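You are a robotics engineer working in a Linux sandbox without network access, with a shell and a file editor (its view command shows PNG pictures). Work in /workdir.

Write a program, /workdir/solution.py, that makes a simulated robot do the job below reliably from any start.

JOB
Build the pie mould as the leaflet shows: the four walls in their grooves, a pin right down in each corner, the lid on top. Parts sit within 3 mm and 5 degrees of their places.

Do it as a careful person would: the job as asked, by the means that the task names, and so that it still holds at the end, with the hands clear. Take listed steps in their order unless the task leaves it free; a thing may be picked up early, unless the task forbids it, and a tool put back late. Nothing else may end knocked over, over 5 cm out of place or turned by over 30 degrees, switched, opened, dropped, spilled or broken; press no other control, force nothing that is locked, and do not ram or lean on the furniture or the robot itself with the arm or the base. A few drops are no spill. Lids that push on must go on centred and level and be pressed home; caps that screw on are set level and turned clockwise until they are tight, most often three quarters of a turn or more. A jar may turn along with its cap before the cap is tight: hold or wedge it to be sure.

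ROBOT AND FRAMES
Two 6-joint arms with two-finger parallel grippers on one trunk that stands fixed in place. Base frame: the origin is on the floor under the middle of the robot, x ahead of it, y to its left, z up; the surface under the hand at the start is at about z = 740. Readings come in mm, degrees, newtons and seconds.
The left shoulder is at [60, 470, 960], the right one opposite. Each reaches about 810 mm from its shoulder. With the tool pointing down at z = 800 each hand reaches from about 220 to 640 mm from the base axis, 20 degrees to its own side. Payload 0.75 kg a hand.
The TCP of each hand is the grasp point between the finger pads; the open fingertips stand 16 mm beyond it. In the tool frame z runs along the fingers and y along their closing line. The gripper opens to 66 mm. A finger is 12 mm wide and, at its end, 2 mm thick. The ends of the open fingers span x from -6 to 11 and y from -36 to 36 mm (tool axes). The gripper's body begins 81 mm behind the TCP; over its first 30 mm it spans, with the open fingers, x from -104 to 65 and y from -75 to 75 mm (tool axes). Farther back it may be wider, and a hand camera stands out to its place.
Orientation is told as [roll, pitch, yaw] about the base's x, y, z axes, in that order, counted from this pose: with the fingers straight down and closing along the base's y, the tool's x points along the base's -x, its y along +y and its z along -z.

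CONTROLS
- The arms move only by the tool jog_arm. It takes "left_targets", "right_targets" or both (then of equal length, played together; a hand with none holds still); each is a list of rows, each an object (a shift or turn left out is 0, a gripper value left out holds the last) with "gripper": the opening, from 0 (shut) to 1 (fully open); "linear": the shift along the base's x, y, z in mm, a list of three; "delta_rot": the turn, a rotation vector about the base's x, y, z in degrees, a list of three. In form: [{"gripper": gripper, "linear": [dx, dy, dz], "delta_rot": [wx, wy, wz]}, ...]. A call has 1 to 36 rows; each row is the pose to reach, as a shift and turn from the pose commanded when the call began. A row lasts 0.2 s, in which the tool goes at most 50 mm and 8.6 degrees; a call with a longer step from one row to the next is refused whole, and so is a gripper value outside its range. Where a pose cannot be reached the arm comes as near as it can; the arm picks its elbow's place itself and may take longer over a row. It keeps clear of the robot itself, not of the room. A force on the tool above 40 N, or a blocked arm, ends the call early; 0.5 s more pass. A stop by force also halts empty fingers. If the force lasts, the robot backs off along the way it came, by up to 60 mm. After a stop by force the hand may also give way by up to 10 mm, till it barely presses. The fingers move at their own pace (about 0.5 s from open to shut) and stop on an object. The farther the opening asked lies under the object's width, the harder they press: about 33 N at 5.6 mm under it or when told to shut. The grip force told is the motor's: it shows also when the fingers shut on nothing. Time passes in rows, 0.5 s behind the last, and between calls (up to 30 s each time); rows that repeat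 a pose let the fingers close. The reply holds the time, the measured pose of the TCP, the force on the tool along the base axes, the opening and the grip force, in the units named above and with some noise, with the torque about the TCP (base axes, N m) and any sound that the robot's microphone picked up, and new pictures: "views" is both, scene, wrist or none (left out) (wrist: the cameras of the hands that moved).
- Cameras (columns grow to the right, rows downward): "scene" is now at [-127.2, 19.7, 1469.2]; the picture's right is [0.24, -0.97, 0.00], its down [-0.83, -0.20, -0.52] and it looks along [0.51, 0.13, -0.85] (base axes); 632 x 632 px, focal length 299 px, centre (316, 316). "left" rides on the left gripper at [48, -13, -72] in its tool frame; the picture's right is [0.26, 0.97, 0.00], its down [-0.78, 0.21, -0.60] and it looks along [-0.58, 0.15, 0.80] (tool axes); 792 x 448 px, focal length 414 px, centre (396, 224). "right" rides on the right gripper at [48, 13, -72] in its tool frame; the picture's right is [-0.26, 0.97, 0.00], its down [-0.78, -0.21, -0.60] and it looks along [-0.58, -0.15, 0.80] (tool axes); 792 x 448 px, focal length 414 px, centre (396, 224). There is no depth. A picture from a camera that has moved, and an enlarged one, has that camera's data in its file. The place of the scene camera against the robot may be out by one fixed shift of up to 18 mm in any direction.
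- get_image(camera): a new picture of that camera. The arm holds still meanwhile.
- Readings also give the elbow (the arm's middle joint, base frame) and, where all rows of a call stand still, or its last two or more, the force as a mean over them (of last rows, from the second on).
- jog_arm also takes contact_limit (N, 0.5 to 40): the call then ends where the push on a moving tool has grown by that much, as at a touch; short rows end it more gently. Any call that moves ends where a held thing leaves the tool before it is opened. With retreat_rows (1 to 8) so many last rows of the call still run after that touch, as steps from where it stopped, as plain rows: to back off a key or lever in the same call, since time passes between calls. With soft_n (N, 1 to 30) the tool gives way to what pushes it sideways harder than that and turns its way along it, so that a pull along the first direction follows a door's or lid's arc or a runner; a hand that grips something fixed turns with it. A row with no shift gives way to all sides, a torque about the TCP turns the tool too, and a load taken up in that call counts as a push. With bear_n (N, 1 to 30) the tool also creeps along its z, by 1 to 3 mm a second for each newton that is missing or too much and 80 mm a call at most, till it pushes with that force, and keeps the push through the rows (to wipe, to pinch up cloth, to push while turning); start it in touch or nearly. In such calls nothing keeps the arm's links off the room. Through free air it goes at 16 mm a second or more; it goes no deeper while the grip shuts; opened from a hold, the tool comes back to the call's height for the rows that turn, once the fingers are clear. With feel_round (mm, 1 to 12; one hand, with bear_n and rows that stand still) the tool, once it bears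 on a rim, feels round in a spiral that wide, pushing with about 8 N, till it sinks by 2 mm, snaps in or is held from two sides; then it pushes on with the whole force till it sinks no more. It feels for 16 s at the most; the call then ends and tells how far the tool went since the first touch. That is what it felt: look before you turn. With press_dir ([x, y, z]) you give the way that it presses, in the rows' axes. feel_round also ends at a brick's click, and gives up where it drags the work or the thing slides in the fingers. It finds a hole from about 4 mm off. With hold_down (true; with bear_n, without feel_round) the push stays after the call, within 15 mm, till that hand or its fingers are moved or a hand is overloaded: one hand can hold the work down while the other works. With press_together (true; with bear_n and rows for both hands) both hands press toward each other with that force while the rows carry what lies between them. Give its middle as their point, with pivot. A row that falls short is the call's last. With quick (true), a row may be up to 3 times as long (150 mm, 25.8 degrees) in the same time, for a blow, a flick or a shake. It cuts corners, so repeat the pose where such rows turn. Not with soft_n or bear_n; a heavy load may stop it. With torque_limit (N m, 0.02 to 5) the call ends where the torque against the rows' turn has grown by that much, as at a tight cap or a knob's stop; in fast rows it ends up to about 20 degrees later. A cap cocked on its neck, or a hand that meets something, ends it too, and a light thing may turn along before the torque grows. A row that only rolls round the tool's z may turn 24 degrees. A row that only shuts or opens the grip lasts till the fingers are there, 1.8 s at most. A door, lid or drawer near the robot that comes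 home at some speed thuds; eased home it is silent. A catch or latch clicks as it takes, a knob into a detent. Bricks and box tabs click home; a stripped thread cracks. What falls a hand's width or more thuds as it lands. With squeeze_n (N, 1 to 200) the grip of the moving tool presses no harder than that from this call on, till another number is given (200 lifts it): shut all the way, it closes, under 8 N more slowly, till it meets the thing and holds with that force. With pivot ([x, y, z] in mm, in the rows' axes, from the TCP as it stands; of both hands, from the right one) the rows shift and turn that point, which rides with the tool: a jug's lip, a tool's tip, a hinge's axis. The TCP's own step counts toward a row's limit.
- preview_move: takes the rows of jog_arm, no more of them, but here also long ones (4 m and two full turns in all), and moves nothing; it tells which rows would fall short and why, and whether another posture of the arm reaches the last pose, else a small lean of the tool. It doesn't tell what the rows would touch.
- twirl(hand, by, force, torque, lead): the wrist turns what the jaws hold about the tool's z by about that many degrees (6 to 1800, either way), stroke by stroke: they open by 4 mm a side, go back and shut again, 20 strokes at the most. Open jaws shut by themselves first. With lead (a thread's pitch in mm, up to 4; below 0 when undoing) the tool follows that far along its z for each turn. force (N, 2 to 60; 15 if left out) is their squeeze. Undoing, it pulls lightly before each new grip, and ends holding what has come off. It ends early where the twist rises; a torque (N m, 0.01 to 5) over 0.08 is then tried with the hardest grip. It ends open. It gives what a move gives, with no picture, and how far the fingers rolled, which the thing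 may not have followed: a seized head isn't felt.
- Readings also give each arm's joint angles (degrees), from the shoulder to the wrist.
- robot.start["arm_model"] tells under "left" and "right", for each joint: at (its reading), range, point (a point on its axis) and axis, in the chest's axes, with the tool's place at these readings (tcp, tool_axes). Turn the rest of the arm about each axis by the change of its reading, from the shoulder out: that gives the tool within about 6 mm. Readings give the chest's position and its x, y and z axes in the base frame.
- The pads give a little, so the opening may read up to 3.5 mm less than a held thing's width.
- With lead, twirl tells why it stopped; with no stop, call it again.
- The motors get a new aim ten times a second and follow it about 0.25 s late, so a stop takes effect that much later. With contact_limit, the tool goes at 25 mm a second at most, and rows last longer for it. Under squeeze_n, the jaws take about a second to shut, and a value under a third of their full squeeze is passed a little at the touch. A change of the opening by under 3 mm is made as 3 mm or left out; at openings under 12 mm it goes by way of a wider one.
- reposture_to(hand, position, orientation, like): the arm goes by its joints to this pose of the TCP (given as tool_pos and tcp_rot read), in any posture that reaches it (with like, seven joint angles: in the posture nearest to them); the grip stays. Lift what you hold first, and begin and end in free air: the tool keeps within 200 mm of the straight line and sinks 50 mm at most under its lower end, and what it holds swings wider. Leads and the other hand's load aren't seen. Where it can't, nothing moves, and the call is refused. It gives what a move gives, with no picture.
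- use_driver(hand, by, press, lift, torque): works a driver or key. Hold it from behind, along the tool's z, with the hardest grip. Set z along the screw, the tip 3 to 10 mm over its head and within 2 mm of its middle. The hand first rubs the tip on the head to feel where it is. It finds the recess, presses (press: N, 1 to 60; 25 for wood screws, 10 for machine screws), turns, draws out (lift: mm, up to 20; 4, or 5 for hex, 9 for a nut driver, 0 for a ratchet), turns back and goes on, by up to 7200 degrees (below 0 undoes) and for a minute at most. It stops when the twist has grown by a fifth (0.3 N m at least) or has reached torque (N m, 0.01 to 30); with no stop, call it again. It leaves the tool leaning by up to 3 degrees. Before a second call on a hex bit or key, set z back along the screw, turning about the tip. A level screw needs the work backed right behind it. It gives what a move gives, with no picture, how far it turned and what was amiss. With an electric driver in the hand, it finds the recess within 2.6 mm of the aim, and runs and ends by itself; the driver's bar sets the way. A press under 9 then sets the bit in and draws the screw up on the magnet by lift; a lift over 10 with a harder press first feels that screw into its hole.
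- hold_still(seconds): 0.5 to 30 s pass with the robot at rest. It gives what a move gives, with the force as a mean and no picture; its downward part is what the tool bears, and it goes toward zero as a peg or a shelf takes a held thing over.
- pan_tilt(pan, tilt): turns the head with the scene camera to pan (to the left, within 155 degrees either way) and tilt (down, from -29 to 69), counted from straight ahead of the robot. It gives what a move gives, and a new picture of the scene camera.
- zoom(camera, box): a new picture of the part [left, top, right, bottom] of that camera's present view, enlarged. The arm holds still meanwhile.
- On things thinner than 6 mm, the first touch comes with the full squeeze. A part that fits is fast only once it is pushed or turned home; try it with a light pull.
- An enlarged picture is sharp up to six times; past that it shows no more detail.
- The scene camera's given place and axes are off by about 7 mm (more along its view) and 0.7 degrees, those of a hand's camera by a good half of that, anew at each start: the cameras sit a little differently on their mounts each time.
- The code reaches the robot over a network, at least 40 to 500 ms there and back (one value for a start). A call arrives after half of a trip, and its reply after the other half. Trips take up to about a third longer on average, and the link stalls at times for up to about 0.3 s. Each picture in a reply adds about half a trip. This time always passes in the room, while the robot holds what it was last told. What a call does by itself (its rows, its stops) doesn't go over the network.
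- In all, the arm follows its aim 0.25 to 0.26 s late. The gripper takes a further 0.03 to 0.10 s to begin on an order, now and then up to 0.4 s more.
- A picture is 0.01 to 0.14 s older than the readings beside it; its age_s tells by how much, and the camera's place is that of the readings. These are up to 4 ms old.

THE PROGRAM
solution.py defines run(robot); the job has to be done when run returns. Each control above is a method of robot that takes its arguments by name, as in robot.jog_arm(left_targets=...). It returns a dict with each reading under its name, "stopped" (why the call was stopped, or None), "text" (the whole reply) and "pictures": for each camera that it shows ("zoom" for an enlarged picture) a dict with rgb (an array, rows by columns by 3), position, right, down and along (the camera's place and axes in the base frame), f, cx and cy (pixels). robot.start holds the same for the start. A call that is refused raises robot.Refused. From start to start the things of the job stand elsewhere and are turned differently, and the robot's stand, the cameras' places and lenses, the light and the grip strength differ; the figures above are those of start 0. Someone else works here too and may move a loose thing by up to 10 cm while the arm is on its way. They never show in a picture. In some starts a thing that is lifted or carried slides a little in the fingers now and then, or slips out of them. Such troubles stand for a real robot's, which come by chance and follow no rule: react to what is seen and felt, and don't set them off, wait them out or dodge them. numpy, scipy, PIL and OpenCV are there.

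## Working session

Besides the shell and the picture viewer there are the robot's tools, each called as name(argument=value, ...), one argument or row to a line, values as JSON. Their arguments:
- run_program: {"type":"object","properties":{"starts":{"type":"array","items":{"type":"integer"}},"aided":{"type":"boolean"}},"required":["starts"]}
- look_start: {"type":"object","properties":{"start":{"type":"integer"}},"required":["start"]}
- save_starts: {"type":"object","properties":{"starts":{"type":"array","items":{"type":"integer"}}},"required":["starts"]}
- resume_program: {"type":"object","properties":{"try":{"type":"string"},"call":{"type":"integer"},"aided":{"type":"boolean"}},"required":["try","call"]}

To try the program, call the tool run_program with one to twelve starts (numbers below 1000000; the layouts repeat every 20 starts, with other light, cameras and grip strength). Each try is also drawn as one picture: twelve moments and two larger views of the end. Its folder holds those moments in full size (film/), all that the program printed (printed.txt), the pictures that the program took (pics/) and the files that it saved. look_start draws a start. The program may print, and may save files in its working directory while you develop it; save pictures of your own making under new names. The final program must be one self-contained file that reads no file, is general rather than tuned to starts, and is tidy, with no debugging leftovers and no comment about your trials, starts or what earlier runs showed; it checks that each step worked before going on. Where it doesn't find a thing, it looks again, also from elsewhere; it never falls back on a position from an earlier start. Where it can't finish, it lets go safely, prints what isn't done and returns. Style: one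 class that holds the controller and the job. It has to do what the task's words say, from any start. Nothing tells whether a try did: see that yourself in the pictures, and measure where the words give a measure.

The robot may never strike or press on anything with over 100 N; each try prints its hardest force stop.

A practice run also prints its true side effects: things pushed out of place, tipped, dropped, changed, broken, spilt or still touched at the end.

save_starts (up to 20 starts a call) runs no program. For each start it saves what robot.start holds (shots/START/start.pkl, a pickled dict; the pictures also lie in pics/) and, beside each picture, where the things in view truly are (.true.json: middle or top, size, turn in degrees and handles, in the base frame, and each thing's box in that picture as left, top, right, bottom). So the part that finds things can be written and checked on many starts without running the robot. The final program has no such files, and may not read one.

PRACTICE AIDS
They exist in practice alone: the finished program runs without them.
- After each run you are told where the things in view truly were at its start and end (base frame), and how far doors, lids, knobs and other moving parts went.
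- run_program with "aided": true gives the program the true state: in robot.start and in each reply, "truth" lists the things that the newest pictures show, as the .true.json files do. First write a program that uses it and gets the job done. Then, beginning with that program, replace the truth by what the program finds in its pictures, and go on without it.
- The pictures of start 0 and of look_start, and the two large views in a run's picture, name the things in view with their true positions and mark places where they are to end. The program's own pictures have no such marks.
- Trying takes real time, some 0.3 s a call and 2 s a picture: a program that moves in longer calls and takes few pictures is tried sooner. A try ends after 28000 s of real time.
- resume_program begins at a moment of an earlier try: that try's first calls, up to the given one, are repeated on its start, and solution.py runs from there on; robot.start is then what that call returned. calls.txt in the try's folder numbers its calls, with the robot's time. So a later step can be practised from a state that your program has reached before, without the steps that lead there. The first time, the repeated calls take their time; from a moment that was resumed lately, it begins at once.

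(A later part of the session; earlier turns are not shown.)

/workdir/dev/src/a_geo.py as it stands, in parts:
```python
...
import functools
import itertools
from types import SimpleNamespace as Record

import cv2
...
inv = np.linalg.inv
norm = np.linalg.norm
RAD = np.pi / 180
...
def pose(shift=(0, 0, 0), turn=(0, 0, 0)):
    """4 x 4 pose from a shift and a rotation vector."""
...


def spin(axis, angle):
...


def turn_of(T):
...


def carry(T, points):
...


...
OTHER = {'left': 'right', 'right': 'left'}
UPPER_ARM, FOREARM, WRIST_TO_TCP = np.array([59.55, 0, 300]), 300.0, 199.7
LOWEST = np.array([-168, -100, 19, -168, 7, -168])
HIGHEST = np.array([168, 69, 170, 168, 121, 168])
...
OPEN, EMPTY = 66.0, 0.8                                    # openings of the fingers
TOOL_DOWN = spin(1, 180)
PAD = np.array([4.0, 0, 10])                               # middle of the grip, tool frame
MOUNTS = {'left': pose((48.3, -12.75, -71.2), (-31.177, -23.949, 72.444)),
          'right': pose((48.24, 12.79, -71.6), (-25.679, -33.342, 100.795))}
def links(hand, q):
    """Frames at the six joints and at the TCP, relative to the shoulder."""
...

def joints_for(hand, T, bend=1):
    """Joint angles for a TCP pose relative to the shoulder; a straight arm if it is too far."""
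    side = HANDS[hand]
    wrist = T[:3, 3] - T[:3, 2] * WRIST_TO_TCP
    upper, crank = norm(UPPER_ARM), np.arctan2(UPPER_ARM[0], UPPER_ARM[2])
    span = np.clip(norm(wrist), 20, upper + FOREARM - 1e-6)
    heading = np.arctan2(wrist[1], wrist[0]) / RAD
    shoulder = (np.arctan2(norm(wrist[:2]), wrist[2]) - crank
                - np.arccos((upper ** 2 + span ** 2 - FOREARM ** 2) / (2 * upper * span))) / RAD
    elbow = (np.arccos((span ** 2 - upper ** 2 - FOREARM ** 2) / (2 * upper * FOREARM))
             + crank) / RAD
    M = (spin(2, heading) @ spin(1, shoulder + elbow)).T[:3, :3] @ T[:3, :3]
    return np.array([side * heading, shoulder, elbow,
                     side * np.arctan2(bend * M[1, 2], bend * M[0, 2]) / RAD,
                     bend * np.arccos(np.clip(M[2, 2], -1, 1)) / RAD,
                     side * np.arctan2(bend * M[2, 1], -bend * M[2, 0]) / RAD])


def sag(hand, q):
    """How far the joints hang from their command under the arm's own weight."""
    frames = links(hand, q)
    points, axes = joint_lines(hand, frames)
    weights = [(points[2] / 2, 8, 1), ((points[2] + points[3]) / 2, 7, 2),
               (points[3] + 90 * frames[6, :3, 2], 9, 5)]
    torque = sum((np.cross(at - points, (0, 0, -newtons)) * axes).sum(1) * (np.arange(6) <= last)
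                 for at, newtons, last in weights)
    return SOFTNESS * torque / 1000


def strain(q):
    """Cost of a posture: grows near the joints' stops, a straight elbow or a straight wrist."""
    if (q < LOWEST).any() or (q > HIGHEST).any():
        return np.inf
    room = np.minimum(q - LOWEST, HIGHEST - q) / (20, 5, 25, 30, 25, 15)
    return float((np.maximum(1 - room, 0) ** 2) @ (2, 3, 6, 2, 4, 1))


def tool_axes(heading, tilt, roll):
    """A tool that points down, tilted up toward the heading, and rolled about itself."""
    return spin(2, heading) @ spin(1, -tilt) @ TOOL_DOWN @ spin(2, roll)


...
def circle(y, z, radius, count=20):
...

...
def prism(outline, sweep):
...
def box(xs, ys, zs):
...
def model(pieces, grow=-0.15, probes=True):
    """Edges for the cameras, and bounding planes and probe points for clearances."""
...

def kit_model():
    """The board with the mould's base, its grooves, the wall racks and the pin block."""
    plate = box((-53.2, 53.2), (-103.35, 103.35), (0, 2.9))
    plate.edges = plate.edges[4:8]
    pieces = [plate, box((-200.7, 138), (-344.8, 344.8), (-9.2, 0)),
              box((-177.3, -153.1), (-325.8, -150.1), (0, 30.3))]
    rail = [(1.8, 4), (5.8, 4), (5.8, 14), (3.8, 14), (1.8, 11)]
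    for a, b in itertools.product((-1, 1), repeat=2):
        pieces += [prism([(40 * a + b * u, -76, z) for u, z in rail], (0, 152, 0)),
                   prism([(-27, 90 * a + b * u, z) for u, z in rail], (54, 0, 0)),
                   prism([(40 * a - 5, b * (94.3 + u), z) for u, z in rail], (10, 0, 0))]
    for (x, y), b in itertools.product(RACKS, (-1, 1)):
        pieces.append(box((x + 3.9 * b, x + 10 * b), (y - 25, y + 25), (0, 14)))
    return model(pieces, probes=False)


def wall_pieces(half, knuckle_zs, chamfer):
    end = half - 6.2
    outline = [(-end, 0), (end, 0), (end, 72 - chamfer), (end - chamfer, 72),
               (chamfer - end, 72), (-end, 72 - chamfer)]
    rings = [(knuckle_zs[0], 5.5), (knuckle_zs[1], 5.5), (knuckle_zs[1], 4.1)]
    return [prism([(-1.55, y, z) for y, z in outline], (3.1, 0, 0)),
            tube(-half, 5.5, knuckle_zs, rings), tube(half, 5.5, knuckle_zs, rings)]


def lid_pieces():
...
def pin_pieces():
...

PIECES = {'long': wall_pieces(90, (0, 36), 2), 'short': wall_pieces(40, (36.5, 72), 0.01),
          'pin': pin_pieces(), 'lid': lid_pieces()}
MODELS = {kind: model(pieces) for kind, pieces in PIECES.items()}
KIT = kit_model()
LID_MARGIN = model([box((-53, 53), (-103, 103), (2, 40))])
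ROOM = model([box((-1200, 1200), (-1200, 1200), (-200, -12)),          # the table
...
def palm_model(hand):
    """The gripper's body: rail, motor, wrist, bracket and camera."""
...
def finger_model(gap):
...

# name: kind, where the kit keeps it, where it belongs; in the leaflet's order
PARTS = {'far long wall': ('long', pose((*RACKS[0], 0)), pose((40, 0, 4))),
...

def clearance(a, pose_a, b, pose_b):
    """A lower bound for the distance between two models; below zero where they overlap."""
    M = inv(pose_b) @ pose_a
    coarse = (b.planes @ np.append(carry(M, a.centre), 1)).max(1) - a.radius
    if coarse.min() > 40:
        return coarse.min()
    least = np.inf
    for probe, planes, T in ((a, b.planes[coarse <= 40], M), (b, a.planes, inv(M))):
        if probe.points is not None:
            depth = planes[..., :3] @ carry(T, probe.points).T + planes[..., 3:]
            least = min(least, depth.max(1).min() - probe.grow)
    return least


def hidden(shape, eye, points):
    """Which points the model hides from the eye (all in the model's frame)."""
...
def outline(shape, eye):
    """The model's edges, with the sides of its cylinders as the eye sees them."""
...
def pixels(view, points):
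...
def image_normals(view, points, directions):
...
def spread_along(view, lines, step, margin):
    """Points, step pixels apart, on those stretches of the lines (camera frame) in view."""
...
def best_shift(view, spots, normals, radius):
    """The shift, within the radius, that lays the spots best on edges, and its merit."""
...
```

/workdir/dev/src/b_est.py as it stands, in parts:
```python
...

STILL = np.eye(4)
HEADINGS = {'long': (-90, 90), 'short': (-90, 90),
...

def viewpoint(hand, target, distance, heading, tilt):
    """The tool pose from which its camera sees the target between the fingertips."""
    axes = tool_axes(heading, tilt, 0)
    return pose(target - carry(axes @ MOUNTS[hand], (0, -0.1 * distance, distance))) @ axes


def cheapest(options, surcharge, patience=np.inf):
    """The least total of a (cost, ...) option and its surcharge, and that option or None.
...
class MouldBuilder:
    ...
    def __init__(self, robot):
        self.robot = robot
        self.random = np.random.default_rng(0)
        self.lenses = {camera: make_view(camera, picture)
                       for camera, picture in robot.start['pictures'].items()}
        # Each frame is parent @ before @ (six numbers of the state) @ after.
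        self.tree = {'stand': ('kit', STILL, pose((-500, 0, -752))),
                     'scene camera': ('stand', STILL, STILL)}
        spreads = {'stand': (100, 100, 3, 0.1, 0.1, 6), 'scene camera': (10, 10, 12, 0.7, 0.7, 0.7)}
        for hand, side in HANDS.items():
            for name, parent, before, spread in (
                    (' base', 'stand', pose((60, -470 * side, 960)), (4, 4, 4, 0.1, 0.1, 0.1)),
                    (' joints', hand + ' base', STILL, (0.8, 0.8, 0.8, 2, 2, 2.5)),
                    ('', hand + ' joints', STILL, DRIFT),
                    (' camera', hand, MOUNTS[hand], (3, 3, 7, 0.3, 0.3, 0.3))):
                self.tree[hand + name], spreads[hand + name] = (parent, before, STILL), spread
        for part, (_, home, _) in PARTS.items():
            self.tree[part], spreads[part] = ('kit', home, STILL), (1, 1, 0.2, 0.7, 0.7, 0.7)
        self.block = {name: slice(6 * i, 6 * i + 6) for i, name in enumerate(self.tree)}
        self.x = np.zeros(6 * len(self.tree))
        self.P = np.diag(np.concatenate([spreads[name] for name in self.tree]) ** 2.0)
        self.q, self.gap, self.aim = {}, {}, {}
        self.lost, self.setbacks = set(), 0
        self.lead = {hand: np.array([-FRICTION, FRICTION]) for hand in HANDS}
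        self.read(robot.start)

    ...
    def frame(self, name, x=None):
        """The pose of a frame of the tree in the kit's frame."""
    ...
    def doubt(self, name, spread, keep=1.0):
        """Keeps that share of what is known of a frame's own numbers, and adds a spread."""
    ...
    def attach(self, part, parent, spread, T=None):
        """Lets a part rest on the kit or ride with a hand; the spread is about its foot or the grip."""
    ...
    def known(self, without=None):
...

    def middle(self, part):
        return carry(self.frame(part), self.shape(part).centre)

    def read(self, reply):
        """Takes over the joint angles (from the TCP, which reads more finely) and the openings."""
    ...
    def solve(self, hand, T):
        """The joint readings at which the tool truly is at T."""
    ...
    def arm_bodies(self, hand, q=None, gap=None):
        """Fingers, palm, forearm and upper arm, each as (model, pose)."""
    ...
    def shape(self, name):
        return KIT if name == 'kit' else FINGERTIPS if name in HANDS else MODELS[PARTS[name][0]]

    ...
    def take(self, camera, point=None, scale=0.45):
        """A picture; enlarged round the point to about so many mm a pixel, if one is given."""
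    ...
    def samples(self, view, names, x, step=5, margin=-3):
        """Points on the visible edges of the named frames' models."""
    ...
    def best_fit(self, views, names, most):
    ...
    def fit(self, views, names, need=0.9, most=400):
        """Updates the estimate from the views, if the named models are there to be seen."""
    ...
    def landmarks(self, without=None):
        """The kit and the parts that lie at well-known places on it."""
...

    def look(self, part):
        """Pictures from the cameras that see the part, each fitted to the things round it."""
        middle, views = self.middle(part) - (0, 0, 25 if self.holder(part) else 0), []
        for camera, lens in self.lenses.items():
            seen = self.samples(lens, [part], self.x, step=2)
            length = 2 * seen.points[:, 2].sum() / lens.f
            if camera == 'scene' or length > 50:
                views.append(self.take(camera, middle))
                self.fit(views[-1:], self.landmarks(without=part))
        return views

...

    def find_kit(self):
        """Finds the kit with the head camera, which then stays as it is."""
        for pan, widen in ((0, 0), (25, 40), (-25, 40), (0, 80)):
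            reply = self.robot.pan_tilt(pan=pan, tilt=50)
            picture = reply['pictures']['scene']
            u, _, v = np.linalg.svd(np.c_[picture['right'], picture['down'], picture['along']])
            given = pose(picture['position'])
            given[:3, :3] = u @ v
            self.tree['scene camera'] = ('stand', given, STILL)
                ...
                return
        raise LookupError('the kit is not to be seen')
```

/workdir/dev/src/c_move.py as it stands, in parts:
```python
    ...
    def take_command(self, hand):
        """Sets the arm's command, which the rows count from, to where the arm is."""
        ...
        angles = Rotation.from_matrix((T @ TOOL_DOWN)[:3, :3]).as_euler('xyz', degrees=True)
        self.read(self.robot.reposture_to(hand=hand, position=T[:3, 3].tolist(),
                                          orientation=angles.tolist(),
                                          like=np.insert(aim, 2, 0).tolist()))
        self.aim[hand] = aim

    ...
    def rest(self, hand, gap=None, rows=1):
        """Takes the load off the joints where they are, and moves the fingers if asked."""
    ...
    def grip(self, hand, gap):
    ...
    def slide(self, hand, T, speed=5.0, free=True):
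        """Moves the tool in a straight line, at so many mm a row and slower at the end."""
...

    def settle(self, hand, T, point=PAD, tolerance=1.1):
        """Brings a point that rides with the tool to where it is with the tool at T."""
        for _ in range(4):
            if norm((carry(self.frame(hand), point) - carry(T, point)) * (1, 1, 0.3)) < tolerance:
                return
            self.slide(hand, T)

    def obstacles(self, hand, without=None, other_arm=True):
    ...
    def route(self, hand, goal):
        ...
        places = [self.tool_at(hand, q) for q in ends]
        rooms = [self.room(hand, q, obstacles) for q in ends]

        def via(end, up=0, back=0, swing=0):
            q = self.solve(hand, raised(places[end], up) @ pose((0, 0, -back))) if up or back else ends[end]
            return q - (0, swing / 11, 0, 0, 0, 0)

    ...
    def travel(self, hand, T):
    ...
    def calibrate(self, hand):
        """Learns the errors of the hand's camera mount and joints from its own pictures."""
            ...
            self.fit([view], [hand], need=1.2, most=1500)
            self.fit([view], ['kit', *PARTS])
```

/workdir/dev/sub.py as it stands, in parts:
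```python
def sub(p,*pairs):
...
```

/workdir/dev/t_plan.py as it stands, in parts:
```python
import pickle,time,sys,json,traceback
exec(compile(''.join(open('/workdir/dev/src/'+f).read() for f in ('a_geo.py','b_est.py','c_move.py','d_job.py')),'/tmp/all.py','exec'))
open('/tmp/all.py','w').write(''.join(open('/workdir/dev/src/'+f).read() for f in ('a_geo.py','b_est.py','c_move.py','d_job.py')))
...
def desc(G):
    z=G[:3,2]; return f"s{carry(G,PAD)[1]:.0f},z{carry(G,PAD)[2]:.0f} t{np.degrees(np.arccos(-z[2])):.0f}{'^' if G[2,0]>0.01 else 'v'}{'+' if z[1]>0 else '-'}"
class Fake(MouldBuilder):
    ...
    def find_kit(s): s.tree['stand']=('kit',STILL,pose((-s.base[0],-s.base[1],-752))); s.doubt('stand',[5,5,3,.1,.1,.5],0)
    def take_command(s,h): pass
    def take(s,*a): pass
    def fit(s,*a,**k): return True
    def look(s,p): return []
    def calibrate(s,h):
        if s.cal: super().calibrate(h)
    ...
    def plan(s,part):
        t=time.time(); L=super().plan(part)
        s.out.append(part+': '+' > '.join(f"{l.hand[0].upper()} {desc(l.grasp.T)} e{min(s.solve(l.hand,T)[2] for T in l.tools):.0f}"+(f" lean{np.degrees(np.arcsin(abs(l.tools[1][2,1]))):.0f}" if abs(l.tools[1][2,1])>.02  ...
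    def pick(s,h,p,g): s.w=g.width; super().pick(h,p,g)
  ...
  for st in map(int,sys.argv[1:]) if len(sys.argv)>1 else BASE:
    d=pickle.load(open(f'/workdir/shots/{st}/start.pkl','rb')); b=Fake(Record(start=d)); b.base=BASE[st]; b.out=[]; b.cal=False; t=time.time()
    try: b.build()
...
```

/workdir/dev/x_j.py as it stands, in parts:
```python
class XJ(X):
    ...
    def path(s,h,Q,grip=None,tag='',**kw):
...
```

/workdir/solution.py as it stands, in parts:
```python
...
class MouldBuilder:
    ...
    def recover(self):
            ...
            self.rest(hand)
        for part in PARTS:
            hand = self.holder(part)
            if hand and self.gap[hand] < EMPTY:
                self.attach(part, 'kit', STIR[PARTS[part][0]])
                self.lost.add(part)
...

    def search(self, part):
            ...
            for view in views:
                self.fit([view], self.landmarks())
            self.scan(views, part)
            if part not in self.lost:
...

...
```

View /tmp/m.png

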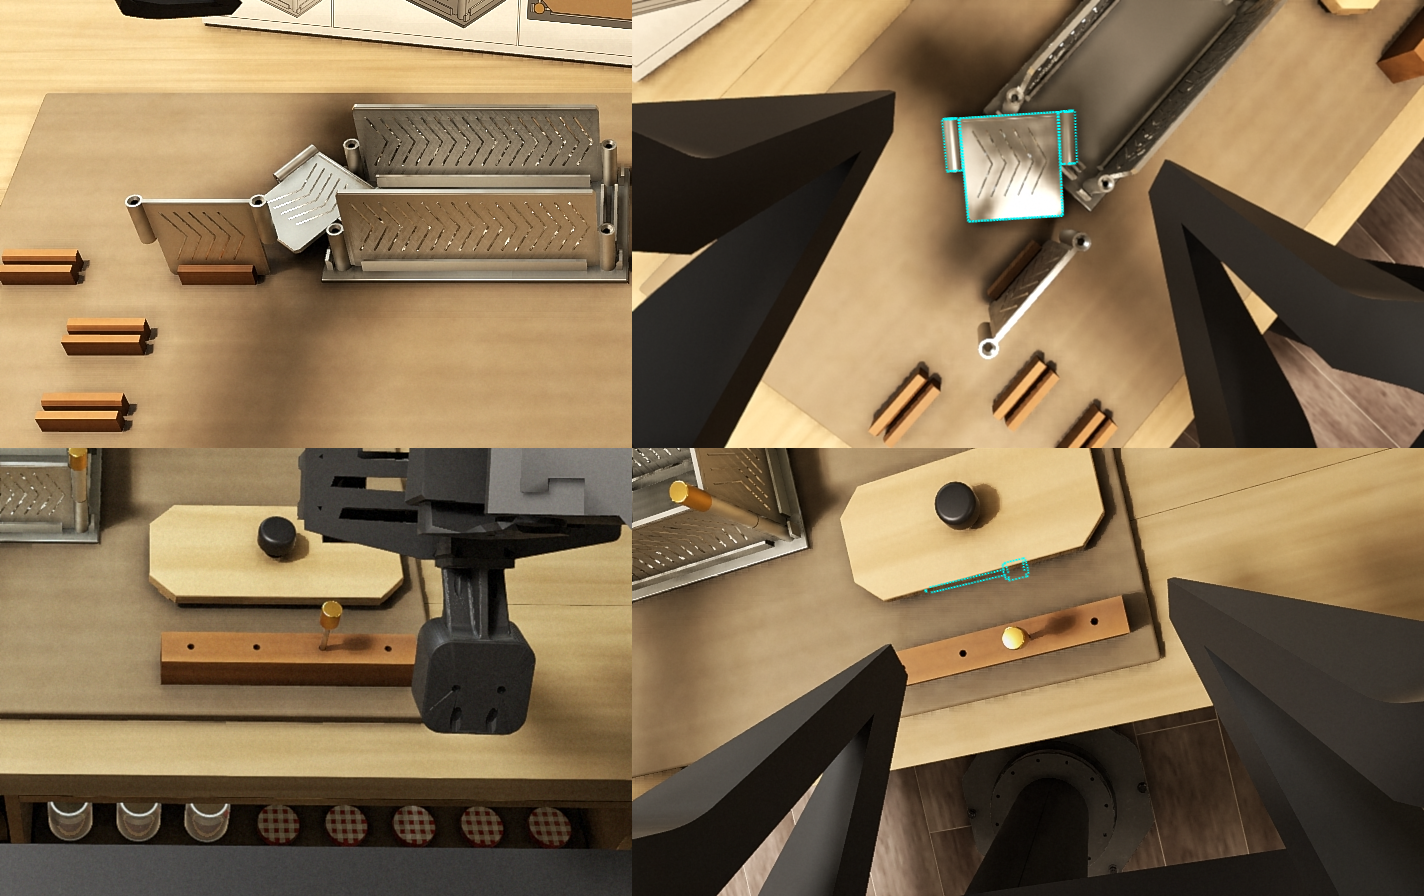

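```bash
cd /workdir; for s in 30 32 22; do python3 dev/tv.py 013_start$s "gap 3[89]" 4 2 | grep -v "^--" | cut -c1-110 | tail -21; done; for s in 21 22 25 29 30 31 32 34 36 37; do grep "fit.* lid 1" runs/013_start$s/trace.txt | tail -1 | sed 's/.*s at//; s/sd.*//'; done
```

```text
[330 710s] right rows 3 T at [-1.1 -0.7 121.5] miss [-0.7 -0.1 -3.2]
[333 710s] fit#176 srl lid 1 OK q 1.77 n 837 m 974 chi 9 at [-0.7 -0. 85.6] turn [-1.5 -0. -1.2]
[334 716s] right rows 6 F at [-0.9 -2.5 110.8] miss [-0.5 -1. -2. ]
[335 718s] right rows 5 F at [0.8 0.1 104.4] miss [1.2 1.6 2.6]
[337 721s] gap 38.6
[338 724s] right rows 9 T at [0.6 -1. 142.5] miss [0.4 -0.8 2.7]
[341 724s] fit#180 srl lid 1 OK q 1.73 n 876 m 985 chi 2 at [1.9 1.5 68.6] turn [0. 0.2 -0. ]
[362 769s] right rows 3 T at [-0.7 -0.8 123.4] miss [-0.3 -0.6 -1.7]
[365 769s] fit#192 srl lid 1 OK q 1.59 n 817 m 803 chi 5 at [-0.3 -0.5 89.5] turn [-0.1 0. -0.1]
[366 775s] right rows 8 F at [1.3 0.3 113.4] miss [1.6 0.6 2.3]
[367 777s] right rows 6 F at [0.4 1.4 103.1] miss [0.7 1.7 3. ]
[369 780s] gap 38.9
[370 783s] right rows 9 T at [2.5 2.3 139.5] miss [0.2 -0.4 1.3]
[373 783s] fit#196 srl lid 1 OK q 1.67 n 872 m 931 chi 4 at [1.6 2.2 68.6] turn [-0. -0. 0.2]
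[392 817s] right rows 3 T at [-1. -0.3 128.2] miss [-0.3 0.1 2.7]
[395 817s] fit#208 srl lid 1 OK q 1.61 n 835 m 841 chi 2 at [-0.6 -0. 94.1] turn [-0.1 0.1 0.1]
[396 823s] right rows 10 F at [-2.2 -1.6 110.7] miss [-1.5 -1.2 -0.8]
[397 825s] right rows 5 F at [-1. -0.9 103.1] miss [-0.4 -0.5 2.6]
[399 828s] gap 38.9
[400 831s] right rows 9 T at [-0.8 -1.1 139.5] miss [0.6 0.8 1.3]
[403 831s] fit#212 srl lid 1 OK q 1.67 n 883 m 940 chi 3 at [0. -0.7 68.5] turn [-0.1 -0. 0. ]
[360 897s] right rows 3 T at [0.3 1.2 124.9] miss [-0.4 0.3 0.1]
[363 897s] fit#187 srl lid 1 OK q 1.60 n 728 m 726 chi 3 at [-0.2 -0.6 91. ] turn [-0.3 0. 0.4]
[364 904s] right rows 8 F at [1.9 0.6 110.4] miss [1.1 -0.4 -0.4]
[365 906s] right rows 6 F at [1.8 1.7 102. ] miss [1. 0.6 2.2]
[367 909s] gap 38.9
[368 912s] right rows 9 T at [3.5 1.5 136.2] miss [1.4 -0.3 -1. ]
[371 912s] fit#191 srl lid 1 OK q 1.60 n 741 m 740 chi 2 at [1.4 1. 68.5] turn [-0. 0.1 -0. ]
[340 764s] right rows 4 T at [-1.1 -0.8 120.9] miss [-0.7 -0.2 -1.7]
[343 764s] fit#187 srl lid 1 OK q 1.70 n 715 m 783 chi 5 at [-0.8 -0.1 89.8] turn [0.1 0.2 -0.2]
[344 770s] right rows 8 F at [-0.7 -0.8 106.9] miss [-0.3 -0.1 -1.6]
[345 772s] right rows 5 F at [-1.1 -0. 100.1] miss [-0.7 0.6 2.5]
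[347 774s] gap 38.8
[348 778s] right rows 9 T at [-0.5 0.4 133.7] miss [0.5 0.4 -1.8]
[351 778s] fit#191 srl lid 1 OK q 1.68 n 729 m 783 chi 7 at [-1.2 0.1 68.5] turn [-0.1 0.4 0.1]
 [-0.3 -0.1 68.5] turn [0.  0.3 0. ] 
 [-1.2  0.1 68.5] turn [-0.1  0.4  0.1] 
 [ 0.7  1.1 68.7] turn [  -0.3    0.1 -179.9] 
 [-0.2  0.2 68.6] turn [-0.3  0.   0. ] 
 [ 0.  -0.7 68.5] turn [-0.1 -0.   0. ] 
 [-0.2 -1.  68.8] turn [0.  0.2 0.2] 
 [ 1.4  1.  68.5] turn [-0.   0.1 -0. ] 
 [-0.5 -0.3 68.5] turn [-0.1  0.4 -0.2] 
 [-0.1  0.1 68.4] turn [ 0.   0.1 -0.2] 
 [ 1.5 -0.4 68.3] turn [0.1 0.4 0.1] 
```

```bash
cd /workdir/dev; cp -r src src_013; cat > /tmp/e2.py <<'E'
import sys,re; sys.path.insert(0,'/workdir/dev')
from sub import sub
P='/workdir/dev/src/'
s=open(P+'a_geo.py').read()
a=s.index("def joints_for("); b=s.index("def sag(")
s=s[:a]+'''def joints_for(hand, T, bend=1):
    """Joint angles for TCP poses relative to the shoulder; a straight arm where it is too far."""
    x, y, z = (T[..., :3, 3] - T[..., :3, 2] * WRIST_TO_TCP).T
    upper, crank = norm(UPPER_ARM), np.arctan2(UPPER_ARM[0], UPPER_ARM[2])
    span = np.clip(np.sqrt(x * x + y * y + z * z), 20, upper + FOREARM - 1e-6)
    heading = np.arctan2(y, x)
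    shoulder = (np.arctan2(np.hypot(x, y), z) - crank
                - np.arccos((upper ** 2 + span ** 2 - FOREARM ** 2) / (2 * upper * span)))
    elbow = np.arccos((span ** 2 - upper ** 2 - FOREARM ** 2) / (2 * upper * FOREARM)) + crank
    c, s, cp, sp = np.cos(heading), np.sin(heading), np.cos(shoulder + elbow), np.sin(shoulder + elbow)
    M = T[..., :3, :3].swapaxes(-1, -2) @ np.array([(c * cp, s * cp, -sp), (-s, c, 0 * c),
                                                    (c * sp, s * sp, cp)]).T
    side = HANDS[hand]
    return np.array([side * heading, shoulder, elbow,
                     side * np.arctan2(bend * M[..., 2, 1], bend * M[..., 2, 0]),
                     bend * np.arccos(np.clip(M[..., 2, 2], -1, 1)),
                     side * np.arctan2(bend * M[..., 1, 2], -bend * M[..., 0, 2])]).T / RAD


'''+s[b:]
a=s.index("def strain("); b=s.index("def tool_axes(")
s=s[:a]+'''def strain(q):
    """Cost of postures: grows near the joints' stops, a straight elbow or a straight wrist."""
    room = np.minimum(q - LOWEST, HIGHEST - q) / (20, 5, 25, 30, 25, 15)
    return np.where(room < 0, np.inf, np.maximum(1 - room, 0) ** 2) @ (2, 3, 6, 2, 4, 1)


'''+s[b:]
a=s.index("def kit_model("); b=s.index("def wall_pieces(")
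s=s[:a]+'''def board_pieces():
    """The board with the pin block and the wall racks."""
    return [box((-200.7, 138), (-344.8, 344.8), (-9.2, 0)),
            box((-177.3, -153.1), (-325.8, -150.1), (0, 30.3)),
            *(box((x + 3.9 * side, x + 10 * side), (y - 25, y + 25), (0, 14))
              for x, y in RACKS for side in (-1, 1))]


def base_pieces():
    """The mould's base plate with the rails of its grooves."""
    plate = box((-53.2, 53.2), (-103.35, 103.35), (0, 2.9))
    plate.edges = plate.edges[4:8]
    pieces, rail = [plate], [(1.8, 4), (5.8, 4), (5.8, 14), (3.8, 14), (1.8, 11)]
    for a, b in itertools.product((-1, 1), repeat=2):
        pieces += [prism([(40 * a + b * u, -76, z) for u, z in rail], (0, 152, 0)),
                   prism([(-27, 90 * a + b * u, z) for u, z in rail], (54, 0, 0)),
                   prism([(40 * a - 5, b * (94.3 + u), z) for u, z in rail], (10, 0, 0))]
    return pieces


'''+s[b:]
a=s.index("# name: kind, where"); b=s.index("def clearance(")
s=s[:a]+'''# in the leaflet's order: kind, where the kit keeps it, where it belongs on the base
PARTS = {name: Record(kind=kind, home=pose((*home, 0)), seat=pose(seat, (0, 0, turn)))
         for name, kind, home, seat, turn in (
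             ('base', 'base', (0, 0), (0, 0, 0), 0),
             ('far long wall', 'long', RACKS[0], (40, 0, 4), 0),
             ('near long wall', 'long', RACKS[1], (-40, 0, 4), 0),
             ('left short wall', 'short', RACKS[2], (0, 90, 4), 90),
             ('right short wall', 'short', RACKS[3], (0, -90, 4), 90),
             ('far left pin', 'pin', (-165.5, -170), (40, 90, 11), 0),
             ('near right pin', 'pin', (-165.5, -305.5), (-40, -90, 11), 0),
             ('near left pin', 'pin', (-165.5, -215.2), (-40, 90, 11), 0),
             ('far right pin', 'pin', (-165.5, -260.3), (40, -90, 11), 0),
             ('lid', 'lid', (-70, -235), (0, 0, 68.3), 0))}


'''+s[b:]
open(P+'a_geo.py','w').write(s)
sub('src/a_geo.py',
("""PIECES = {'long': wall_pieces(90, (0, 36), 2), 'short': wall_pieces(40, (36.5, 72), 0.01),
          'pin': pin_pieces(), 'lid': lid_pieces()}
MODELS = {kind: model(pieces) for kind, pieces in PIECES.items()}
KIT = kit_model()
""","""PIECES = {'long': wall_pieces(90, (0, 36), 2), 'short': wall_pieces(40, (36.5, 72), 0.01),
          'pin': pin_pieces(), 'lid': lid_pieces(), 'base': base_pieces()}
MODELS = {kind: model(pieces, probes=kind != 'base') for kind, pieces in PIECES.items()}
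KIT = model(board_pieces(), probes=False)
"""))

s=open(P+'b_est.py').read()
a=s.index("STILL = np.eye(4)"); b=s.index("def viewpoint(")
s=s[:a]+'''STILL, UP = np.eye(4), np.array([0, 0, 1.0])
WALLS = ('long', 'short')
TURNS = {'long': (0, 180), 'short': (0, 180), 'pin': range(0, 360, 15), 'lid': (0, 180)}
RISE = {'long': 10, 'short': 10, 'pin': 65, 'lid': 15}     # from its seat till a part is free
# how a part may have stirred since it was seen: at rest (own axes), in the fingers (tool axes)
STIR = {'long': (1, 1, 1, 0.5, 3, 0.5), 'short': (1, 1, 1, 1, 4, 1), 'pin': (1, 1, 3, 1, 1, 0),
        'lid': (2, 2, 1, 1, 1, 1.5), 'base': (0.7, 0.7, 0, 0, 0, 0.4),
        'held': (3.5, 0.3, 3.5, 1, 3, 0.5)}
# ways out of a tight place: mm straight up, back along the fingers, and up by the shoulder joint
DETOURS = [(0, 0, 0), (30, 0, 0), (0, 50, 0), (0, 0, 45), (65, 0, 0), (0, 0, 85), (0, 110, 0),
           (110, 0, 0), (0, 0, 140), (70, 90, 0), (0, 0, 250), (0, 120, 250)]
DRIFT = np.array([0.6, 0.6, 0.6, 0.16, 0.16, 0.16])        # what the arm model leaves unexplained


def raised(T, height):
    return pose(height * UP) @ T


def way_out(T, aloft):
    """The direction in which fingers leave a grip: upward in their own plane, or straight back."""
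    up = UP - T[2, 1] * T[:3, 1]
    return -T[:3, 2] if aloft or T[2, 2] > -0.35 else up / norm(up)


def grasp_at(spot, axes, width, cost, depth=6, family=None, spare=False):
    """A grip whose fingertips pass a spot of the part by that depth.

    Grips of one family differ only by the part's symmetry; those without one cannot set the
    part in. A spare one leaves room for the other hand to take over.
    """
    T = pose(spot) @ axes @ pose((0, 0, depth - 6) - PAD)
    return Record(T=T, width=width, gap=width + (20 if depth == 6 else 11), cost=cost, depth=depth,
                  family=family, spare=spare, back=carry(T, (0, 0, -90)))


def wall_grasps(kind):
    half, knuckle, heights, pitch = (90, 18, (60,), 10) if kind == 'long' else (40, 54.2, (61, 65), 7)
    bulges = model(PIECES[kind][1:])
    for side, roll in itertools.product((-1, 1), (0, 180)):
        on_plate = [grasp_at((0, side * y, z), tool_axes(90 * side, tilt, roll), 3,
                             (y / (6.4 + half / 4.2)) ** 2 + (z - heights[0]) / 3 + (tilt / 35) ** 2,
                             family=(y, z, tilt, roll), spare=y < -half / 3 and tilt > 20)
                    for y in range(-pitch * (half // 13), half - 18 - half // 9, pitch)
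                    for z in heights for tilt in range(0, 66, 5)]
        on_plate += [grasp_at((0, side * y, 11), TOOL_DOWN @ tool_axes(90 * side, tilt, roll), 3, 6,
                              spare=True)
                     for y in (19 - half, 0) for tilt in range(0, 91, 15)]
        yield from (g for g in on_plate if clearance(finger_model(3), g.T, bulges, STILL) > 1)
        for tilt in range(-45, 66, 10) if kind == 'short' else ():
            yield grasp_at((0, -side * half, 61), tool_axes(90 * side, tilt, roll), 11,
                           6 + (tilt / 35) ** 2, spare=True)
        for face, slant in itertools.product((-90, 90), range(-10, 51, 10)):      # a knuckle's ends
            axes = spin(2, face * side * slant / 90) @ spin(1, face) @ spin(2, 90 + roll)
            yield grasp_at((0, side * (half + 3), knuckle), axes, 36, 6 + (slant / 30) ** 2, depth=3)


def pin_grasps():
    for heading, roll in itertools.product(TURNS['pin'], (0, 180)):
        for depth, tilt in [(6, tilt) for tilt in range(0, 66, 5)] + [(3, t) for t in range(40, 101, 5)]:
            yield grasp_at((0, 0, 74), tool_axes(heading, tilt, roll), 13, 6 - depth + (tilt / 45) ** 2
                           if depth < 6 else (tilt / 35) ** 2, depth,
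                           family=(depth, tilt, roll) if tilt <= 70 else None)
        for tilt in range(40, 131, 15):
            yield grasp_at((0, 0, 45), tool_axes(heading, tilt, roll), 4, 5, depth=3, spare=True)


def lid_grasps():
    for heading, tilt, roll in itertools.product(range(0, 360, 15), range(0, 66, 5), (0, 180)):
        yield grasp_at((0, 0, 33), tool_axes(heading, tilt, roll), 27, (tilt / 35) ** 2,
                       family=(heading % 180, tilt, roll))


@functools.lru_cache(None)
def grasps(kind):
    return list(wall_grasps(kind) if kind in WALLS else pin_grasps() if kind == 'pin' else lid_grasps())


def attitudes(kind, anyhow):
    """Turns in which a part may rest: flat or upright, or else propped up in any way."""
    tilts, rolls = {'pin': (84.6,), 'lid': (0,), 'base': (0,)}.get(kind, (0, 90)), (0,)
    if anyhow and kind != 'base':
        tilts = range(10, 50 if kind == 'lid' else 171, 16)
        rolls = (0,) if kind == 'pin' else range(0, 180, 18)
    return [spin(2, turn) @ spin(1, tilt) @ spin(2, roll) for tilt in tilts for roll in rolls
            for turn in range(-90, 270 if tilt else 90, 10 if anyhow else 7)]


'''+s[b:]
a=s.index("    def look(self"); b=s.index("    def find_kit(")
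s=s[:a]+'''    def look(self, part, scale=0.45):
        """Pictures from the cameras that see the part, each fitted to the things round it."""
        middle, views = self.middle(part) - 25 * UP * bool(self.holder(part)), []
        for camera, lens in self.lenses.items():
            seen = self.samples(lens, [part], self.x, step=2)
            if camera == 'scene' or 2 * seen.points[:, 2].sum() / lens.f > 50:
                views.append(self.take(camera, middle, scale))
                self.fit(views[-1:], self.landmarks(without=part))
        return views

    def locate(self, part, views=None):
        """Finds where a part is now, in the fingers or at rest; False if it does not show there."""
        views, held = views or self.look(part), self.holder(part)
        stir, P = np.array(STIR['held' if held else PARTS[part].kind]), self.P.copy()
        for widen in [1, 3] + [(1, 1, 1, 1, 12, 1)] * bool(held):
            self.doubt(part, stir * widen)
            if self.fit(views, [part], need=1.1):
                return True
        self.P = P
        return False

    def require(self, part):
        if not self.locate(part):
            raise RuntimeError(f'the {part} is not where it was')

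    def review(self, parts, views):
        """Locates parts at rest anew; one that should show well and does not counts as lost."""
        for part in parts:
            shown = sum(len(self.samples(view, [part], self.x).spots) for view in views)
            if shown > 40 and not self.locate(part, views) and shown > 120:
                self.lost.add(part)

    def unexplained(self, view):
        """The view without the edges of the things whose places are known."""
        mask = np.ones(view.gx.shape, np.float32)
        for spot in self.samples(view, self.landmarks(), self.x, step=2).spots:
            cv2.circle(mask, spot.astype(int).tolist(), 2, 0, -1)
        return Record(**{**vars(view), 'maps': None, 'gx': view.gx * mask, 'gy': view.gy * mask})

    def sightings(self, view, part, turns, reach):
        """The poses on the board, round its last place, at which a part best matches the view."""
        shape, camera, found = self.shape(part), self.frame(view.camera + ' camera'), []
        places = self.middle(part)[:2] + list(itertools.product(range(-reach, reach + 1, 75), repeat=2))
        for place, turn in itertools.product(places, turns):
            T = pose((*place - carry(turn, shape.centre)[:2], -carry(turn, shape.corners)[:, 2].min())) @ turn
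            M = inv(camera) @ T
            eye, middle = inv(M)[:3, 3], carry(M, shape.centre)
            points, along = spread_along(view, carry(M, outline(shape, eye)), 6, 40)
            seen = ~hidden(shape, eye, carry(inv(M), points))
            if seen.sum() > 15 and middle[2] > 100:
                merit, shift = best_shift(view, pixels(view, points[seen]),
                                          image_normals(view, points[seen], along[seen]),
                                          min(100, 48 * view.f / middle[2]))
                ray = camera[:3, :3] @ np.append(pixels(view, middle) + shift - view.centre, view.f)
                drop = carry(T, shape.centre) - camera[:3, 3]
                found.append((merit / np.sqrt(seen.sum()), pose(ray * drop[2] / ray[2] - drop) @ T))
        best = []
        for _, T in sorted(found, key=lambda sighting: -sighting[0]):
            if len(best) < 8 and all(norm(carry(T - other, shape.corners), axis=1).mean() > 10
                                     for other in best):
                best.append(T)
        return best

    def scan(self, views, part, anyhow, reach):
        """Tries a lost part where it was, at its places in the kit, and all round."""
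        kind, last, views = PARTS[part].kind, self.frame(part), [self.unexplained(v) for v in views]
        near, loose = np.add(STIR[kind], 1), (5, 5, 0, 0, 0, 3) if kind == 'base' else (5,) * 6
        trials = [(25, T, near, []) for T in (last, PARTS[part].home, self.seat(part))]
        for view in views:
            for T in self.sightings(view, part, attitudes(kind, anyhow), reach):
                trials.append((0, T, loose, []))
                if anyhow:
                    trials.append((0, T, (25, 25, 25, 5, 5, 5), [view]))
        x, P, tree, best = self.x, self.P, dict(self.tree), (10, None)
        things = self.obstacles('left', part, other_arm=False)
        for bonus, T, spread, first_views in trials:
            self.x, self.P = x.copy(), P.copy()
            self.attach(part, 'kit', spread, T)
            if first_views and self.fit(first_views, [part]):
                self.doubt(part, (0.5,) * 6)
            result = self.best_fit(views, [part], 150)
            if result.quality > 1.15 and result.count >= 20:
                T = self.frame(part, result.x)
                touching = kind == 'base' or -3 < min(clearance(MODELS[kind], T, *thing) for thing in things) < 4
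                repeats = sum(norm((T - earlier)[:3, 3]) < 8 for earlier in self.sighted)
                score = touching * (bonus + (result.quality - 1) * result.count) / (1 + repeats / 2)
                best = max(best, (score, T), key=lambda trial: trial[0])
        self.x, self.P, self.tree = x, P, tree
        if best[1] is not None:
            self.lost.discard(part)
            self.sighted.append(best[1])
            self.attach(part, 'kit', STIR['base'] if kind == 'base' else (1,) * 6, best[1])
            self.fit(views, [part])

'''+s[b:]
open(P+'b_est.py','w').write(s)
sub('src/b_est.py',
("""        for part, (_, home, _) in PARTS.items():
            self.tree[part], spreads[part] = ('kit', home, STILL), (1, 1, 0.2, 0.7, 0.7, 0.7)
""","""        for part in PARTS:
            self.tree[part] = ('kit', PARTS[part].home, STILL)
            spreads[part] = (0.3, 0.3, 0, 0, 0, 0.1) if part == 'base' else (1, 1, 0.2, 0.7, 0.7, 0.7)
"""),
("        self.lost, self.setbacks = set(), 0\n","        self.lost, self.sighted = set(), []\n        self.tries, self.nudges = Counter(), Counter()\n"),
("MODELS[PARTS[name][0]]","MODELS[PARTS[name].kind]"),
("""    def middle(self, part):""","""    def seat(self, part):
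        return self.frame('base') @ PARTS[part].seat

    def middle(self, part):"""))
sub('src/a_geo.py',("import itertools\n","import itertools\nfrom collections import Counter\n"))
sub('src/c_move.py',
("""    def settle(self, hand, T, point=PAD, tolerance=1.1):
        \"\"\"Brings a point that rides with the tool to where it is with the tool at T.\"\"\"
        for _ in range(4):
            if norm((carry(self.frame(hand), point) - carry(T, point)) * (1, 1, 0.3)) < tolerance:
                return
            self.slide(hand, T)
""","""    def settle(self, hand, T, point, tolerance=(1.1, 1.1, 3.5), free=True):
        \"\"\"Brings a point that rides with the tool to where it is with the tool at T.\"\"\"
        for _ in range(5):
            if norm(carry(self.frame(hand) - T, point) / tolerance) < 1:
                return
            self.slide(hand, T, free=free)
"""),
("""        rooms = [self.room(hand, q, obstacles) for q in ends]
""","""        rooms = [self.room(hand, q, obstacles) for q in ends]
        if rooms[1] < 0:
            raise RuntimeError(f'the {hand} hand has no room at its goal')
"""),
("""        self.read(self.robot.reposture_to(hand=hand, position=T[:3, 3].tolist(),
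                                          orientation=angles.tolist(),
                                          like=np.insert(aim, 2, 0).tolist()))
""","""        self.aim[hand] = self.q[hand]
        self.read(self.robot.reposture_to(hand=hand, position=T[:3, 3].tolist(),
                                          orientation=angles.tolist(),
                                          like=np.insert(aim, 2, 0).tolist()))
"""),
("""            self.fit([view], ['kit', *PARTS])
""","""            self.fit([view], self.landmarks())
"""))
E
python3 /tmp/e2.py
cat > src/d_job.py <<'E'

    # ------------------------------------------------------------ planning

    def effort(self, hand, *tools):
        """The cost of the postures for these tool poses, of which the first counts most."""
        costs = [strain(self.solve(hand, T)) for T in tools]
        return (costs[0] + np.max(costs, 0)) / 2

    def crowding(self, hand, T, gap, obstacles, touch=0):
        """The cost of how near the hand is to things with the tool at T."""
        fingers, *rest = [min(clearance(*body, *thing) for thing in obstacles)
                          for body in self.arm_bodies(hand, self.solve(hand, T), gap)[:3]]
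        if fingers + touch < 0 or min(rest) < 2:
            return np.inf
        return 1 / (fingers + touch + 1) + 20 / min(rest)

    def outward(self, part):
        """A short wall comes in from outside, between the round knuckles, which guide it."""
        side = np.sign(PARTS[part].seat[1, 3]) if PARTS[part].kind == 'short' else 0
        return side * self.frame('base')[:3, 1]

    def seatings(self, hand, part, grasp, seat):
        """Ways (cost, pose of the part, last pose of the tool) to set a part on its seat.

        A long wall beyond the reach of an upright grip goes in leaning toward the arm and is
        pushed upright between the loosened fingers.
        """
        kind = PARTS[part].kind
        toward = np.sign(carry(inv(seat), self.frame(hand + ' base')[:3, 3])[0])
        hover = pose((RISE[kind] + 20) * UP + 18 * self.outward(part))
        for lean in (0, 6, 9, 12, 15, 18) if kind == 'long' else (0,):
            goal, last = seat @ spin(1, toward * lean), seat @ grasp
            cost = self.effort(hand, goal @ grasp, hover @ goal @ grasp)
            if lean and cost < np.inf:
                pad = carry(grasp, PAD)
                last = seat @ pose(pad - (2 * toward, 0, 0), (0, toward * (lean + 7), 0)) @ pose(-pad) @ grasp
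                cost += 3 + lean / 3 + self.effort(hand, last) / 2
            if cost < np.inf:
                yield cost, goal, last

    def access(self, hand, part, grasp, things):
        """The cost of how tight the way to a grip on a part at rest is."""
        at, cost = self.frame(part), 0
        T, things = at @ grasp.T, things + [(self.shape(part), at)]
        for back in (0, 15, 35):
            if cost < np.inf:
                cost = max(cost, self.crowding(hand, pose(back * way_out(T, False)) @ T, grasp.gap,
                                               things, touch=(6 - grasp.depth) / 2))
        return cost

    def plan(self, part):
        """The next legs of a part's way: one hand's to the seat, or two in relay by a station."""
        kind, at, holder = PARTS[part].kind, self.frame(part), self.holder(part)
        things = {hand: self.obstacles(hand, part, other_arm=False) for hand in HANDS}
        families, starts = {}, []
        for grasp in grasps(kind):
            families.setdefault(grasp.family, []).append(grasp)
        if holder:
            T, width = inv(at) @ self.frame(holder), max(3, round(self.gap[holder]))
            families[holder] = [grasp_at((0, 0, 0), spin(2, turn) @ T @ pose(PAD), width, 0, family=holder)
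                                for turn in TURNS[kind]]
            starts = [(0, holder, families[holder][0])]
        for hand in () if holder else HANDS:
            tools = at @ np.array([grasp.T for grasp in grasps(kind)])
            whim = min(self.tries[part] - 1, 3) * self.random.random(len(tools))
            starts += [(cost + grasp.cost, hand, grasp) for cost, grasp in zip(
                whim + self.effort(hand, tools, raised(tools, 50)), grasps(kind)) if cost < np.inf]

        def start(hand, grasp):
            return 0 if holder else self.access(hand, part, grasp, things[hand])

        @functools.lru_cache(None)
        def finish(hand, family):
            """The cost of the best way to the seat with such a grip, and the tool's pose there."""
            ways = [(cost, grasp, goal) for grasp in (families[family] if family else ())
                    for cost, goal, _ in self.seatings(hand, part, grasp.T, self.seat(part))]
            cost, best = cheapest(ways, lambda grasp, goal: self.crowding(
                hand, goal @ grasp.T, grasp.gap, things[hand] + [(MODELS[kind], goal)]))
            return cost, best and best[1] @ best[0].T

        def whole_way(hand, grasp):
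            cost = finish(hand, grasp.family)[0]
            return cost + start(hand, grasp) if cost < np.inf else cost

        cost, direct = cheapest(starts, whole_way)
        if cost > 18:
            starts = [(a + start(hand, grasp), hand, grasp) for a, hand, grasp in starts]
            ends = [(grasp.cost + min(finish(hand, grasp.family)[0], 30 if grasp.spare else np.inf),
                     hand, grasp) for hand in HANDS for grasp in grasps(kind)]
            legs = self.relay(part, starts, ends, things, cost)
            if legs:
                return legs
        if not direct:
            raise RuntimeError(f'no hand can bring the {part} to its place')
        hand, grasp = direct
        return [Record(hand=hand, grasp=grasp, tools=[at @ grasp.T, finish(hand, grasp.family)[1]])]

    def relay(self, part, starts, ends, things, limit):
        """The best two legs from one of the starts to one of the ends, if there are cheap enough."""
        kind, pairs = PARTS[part].kind, []
        fees, stations = map(np.array, zip(*self.stations(part)))
        for giver, taker in itertools.product(HANDS, repeat=2):
            seconds = [(b, grasp) for b, hand, grasp in ends if hand == taker and b < limit]
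            if not seconds or giver == taker and kind != 'lid':
                continue
            costs = np.array([b + fees + self.effort(taker, stations @ grasp.T) / 2
                              for b, grasp in seconds], np.float32)
            backs = np.array([grasp.back for _, grasp in seconds])
            for a, hand, first in starts:
                if hand == giver and a < limit:
                    totals = costs + (a + self.effort(giver, stations @ first.T) / 2).astype(np.float32)
                    apart = (norm(backs - first.back, axis=1) > 125) | (kind == 'lid')
                    pairs += [(totals[i, k], giver, first, taker, seconds[i][1], stations[k])
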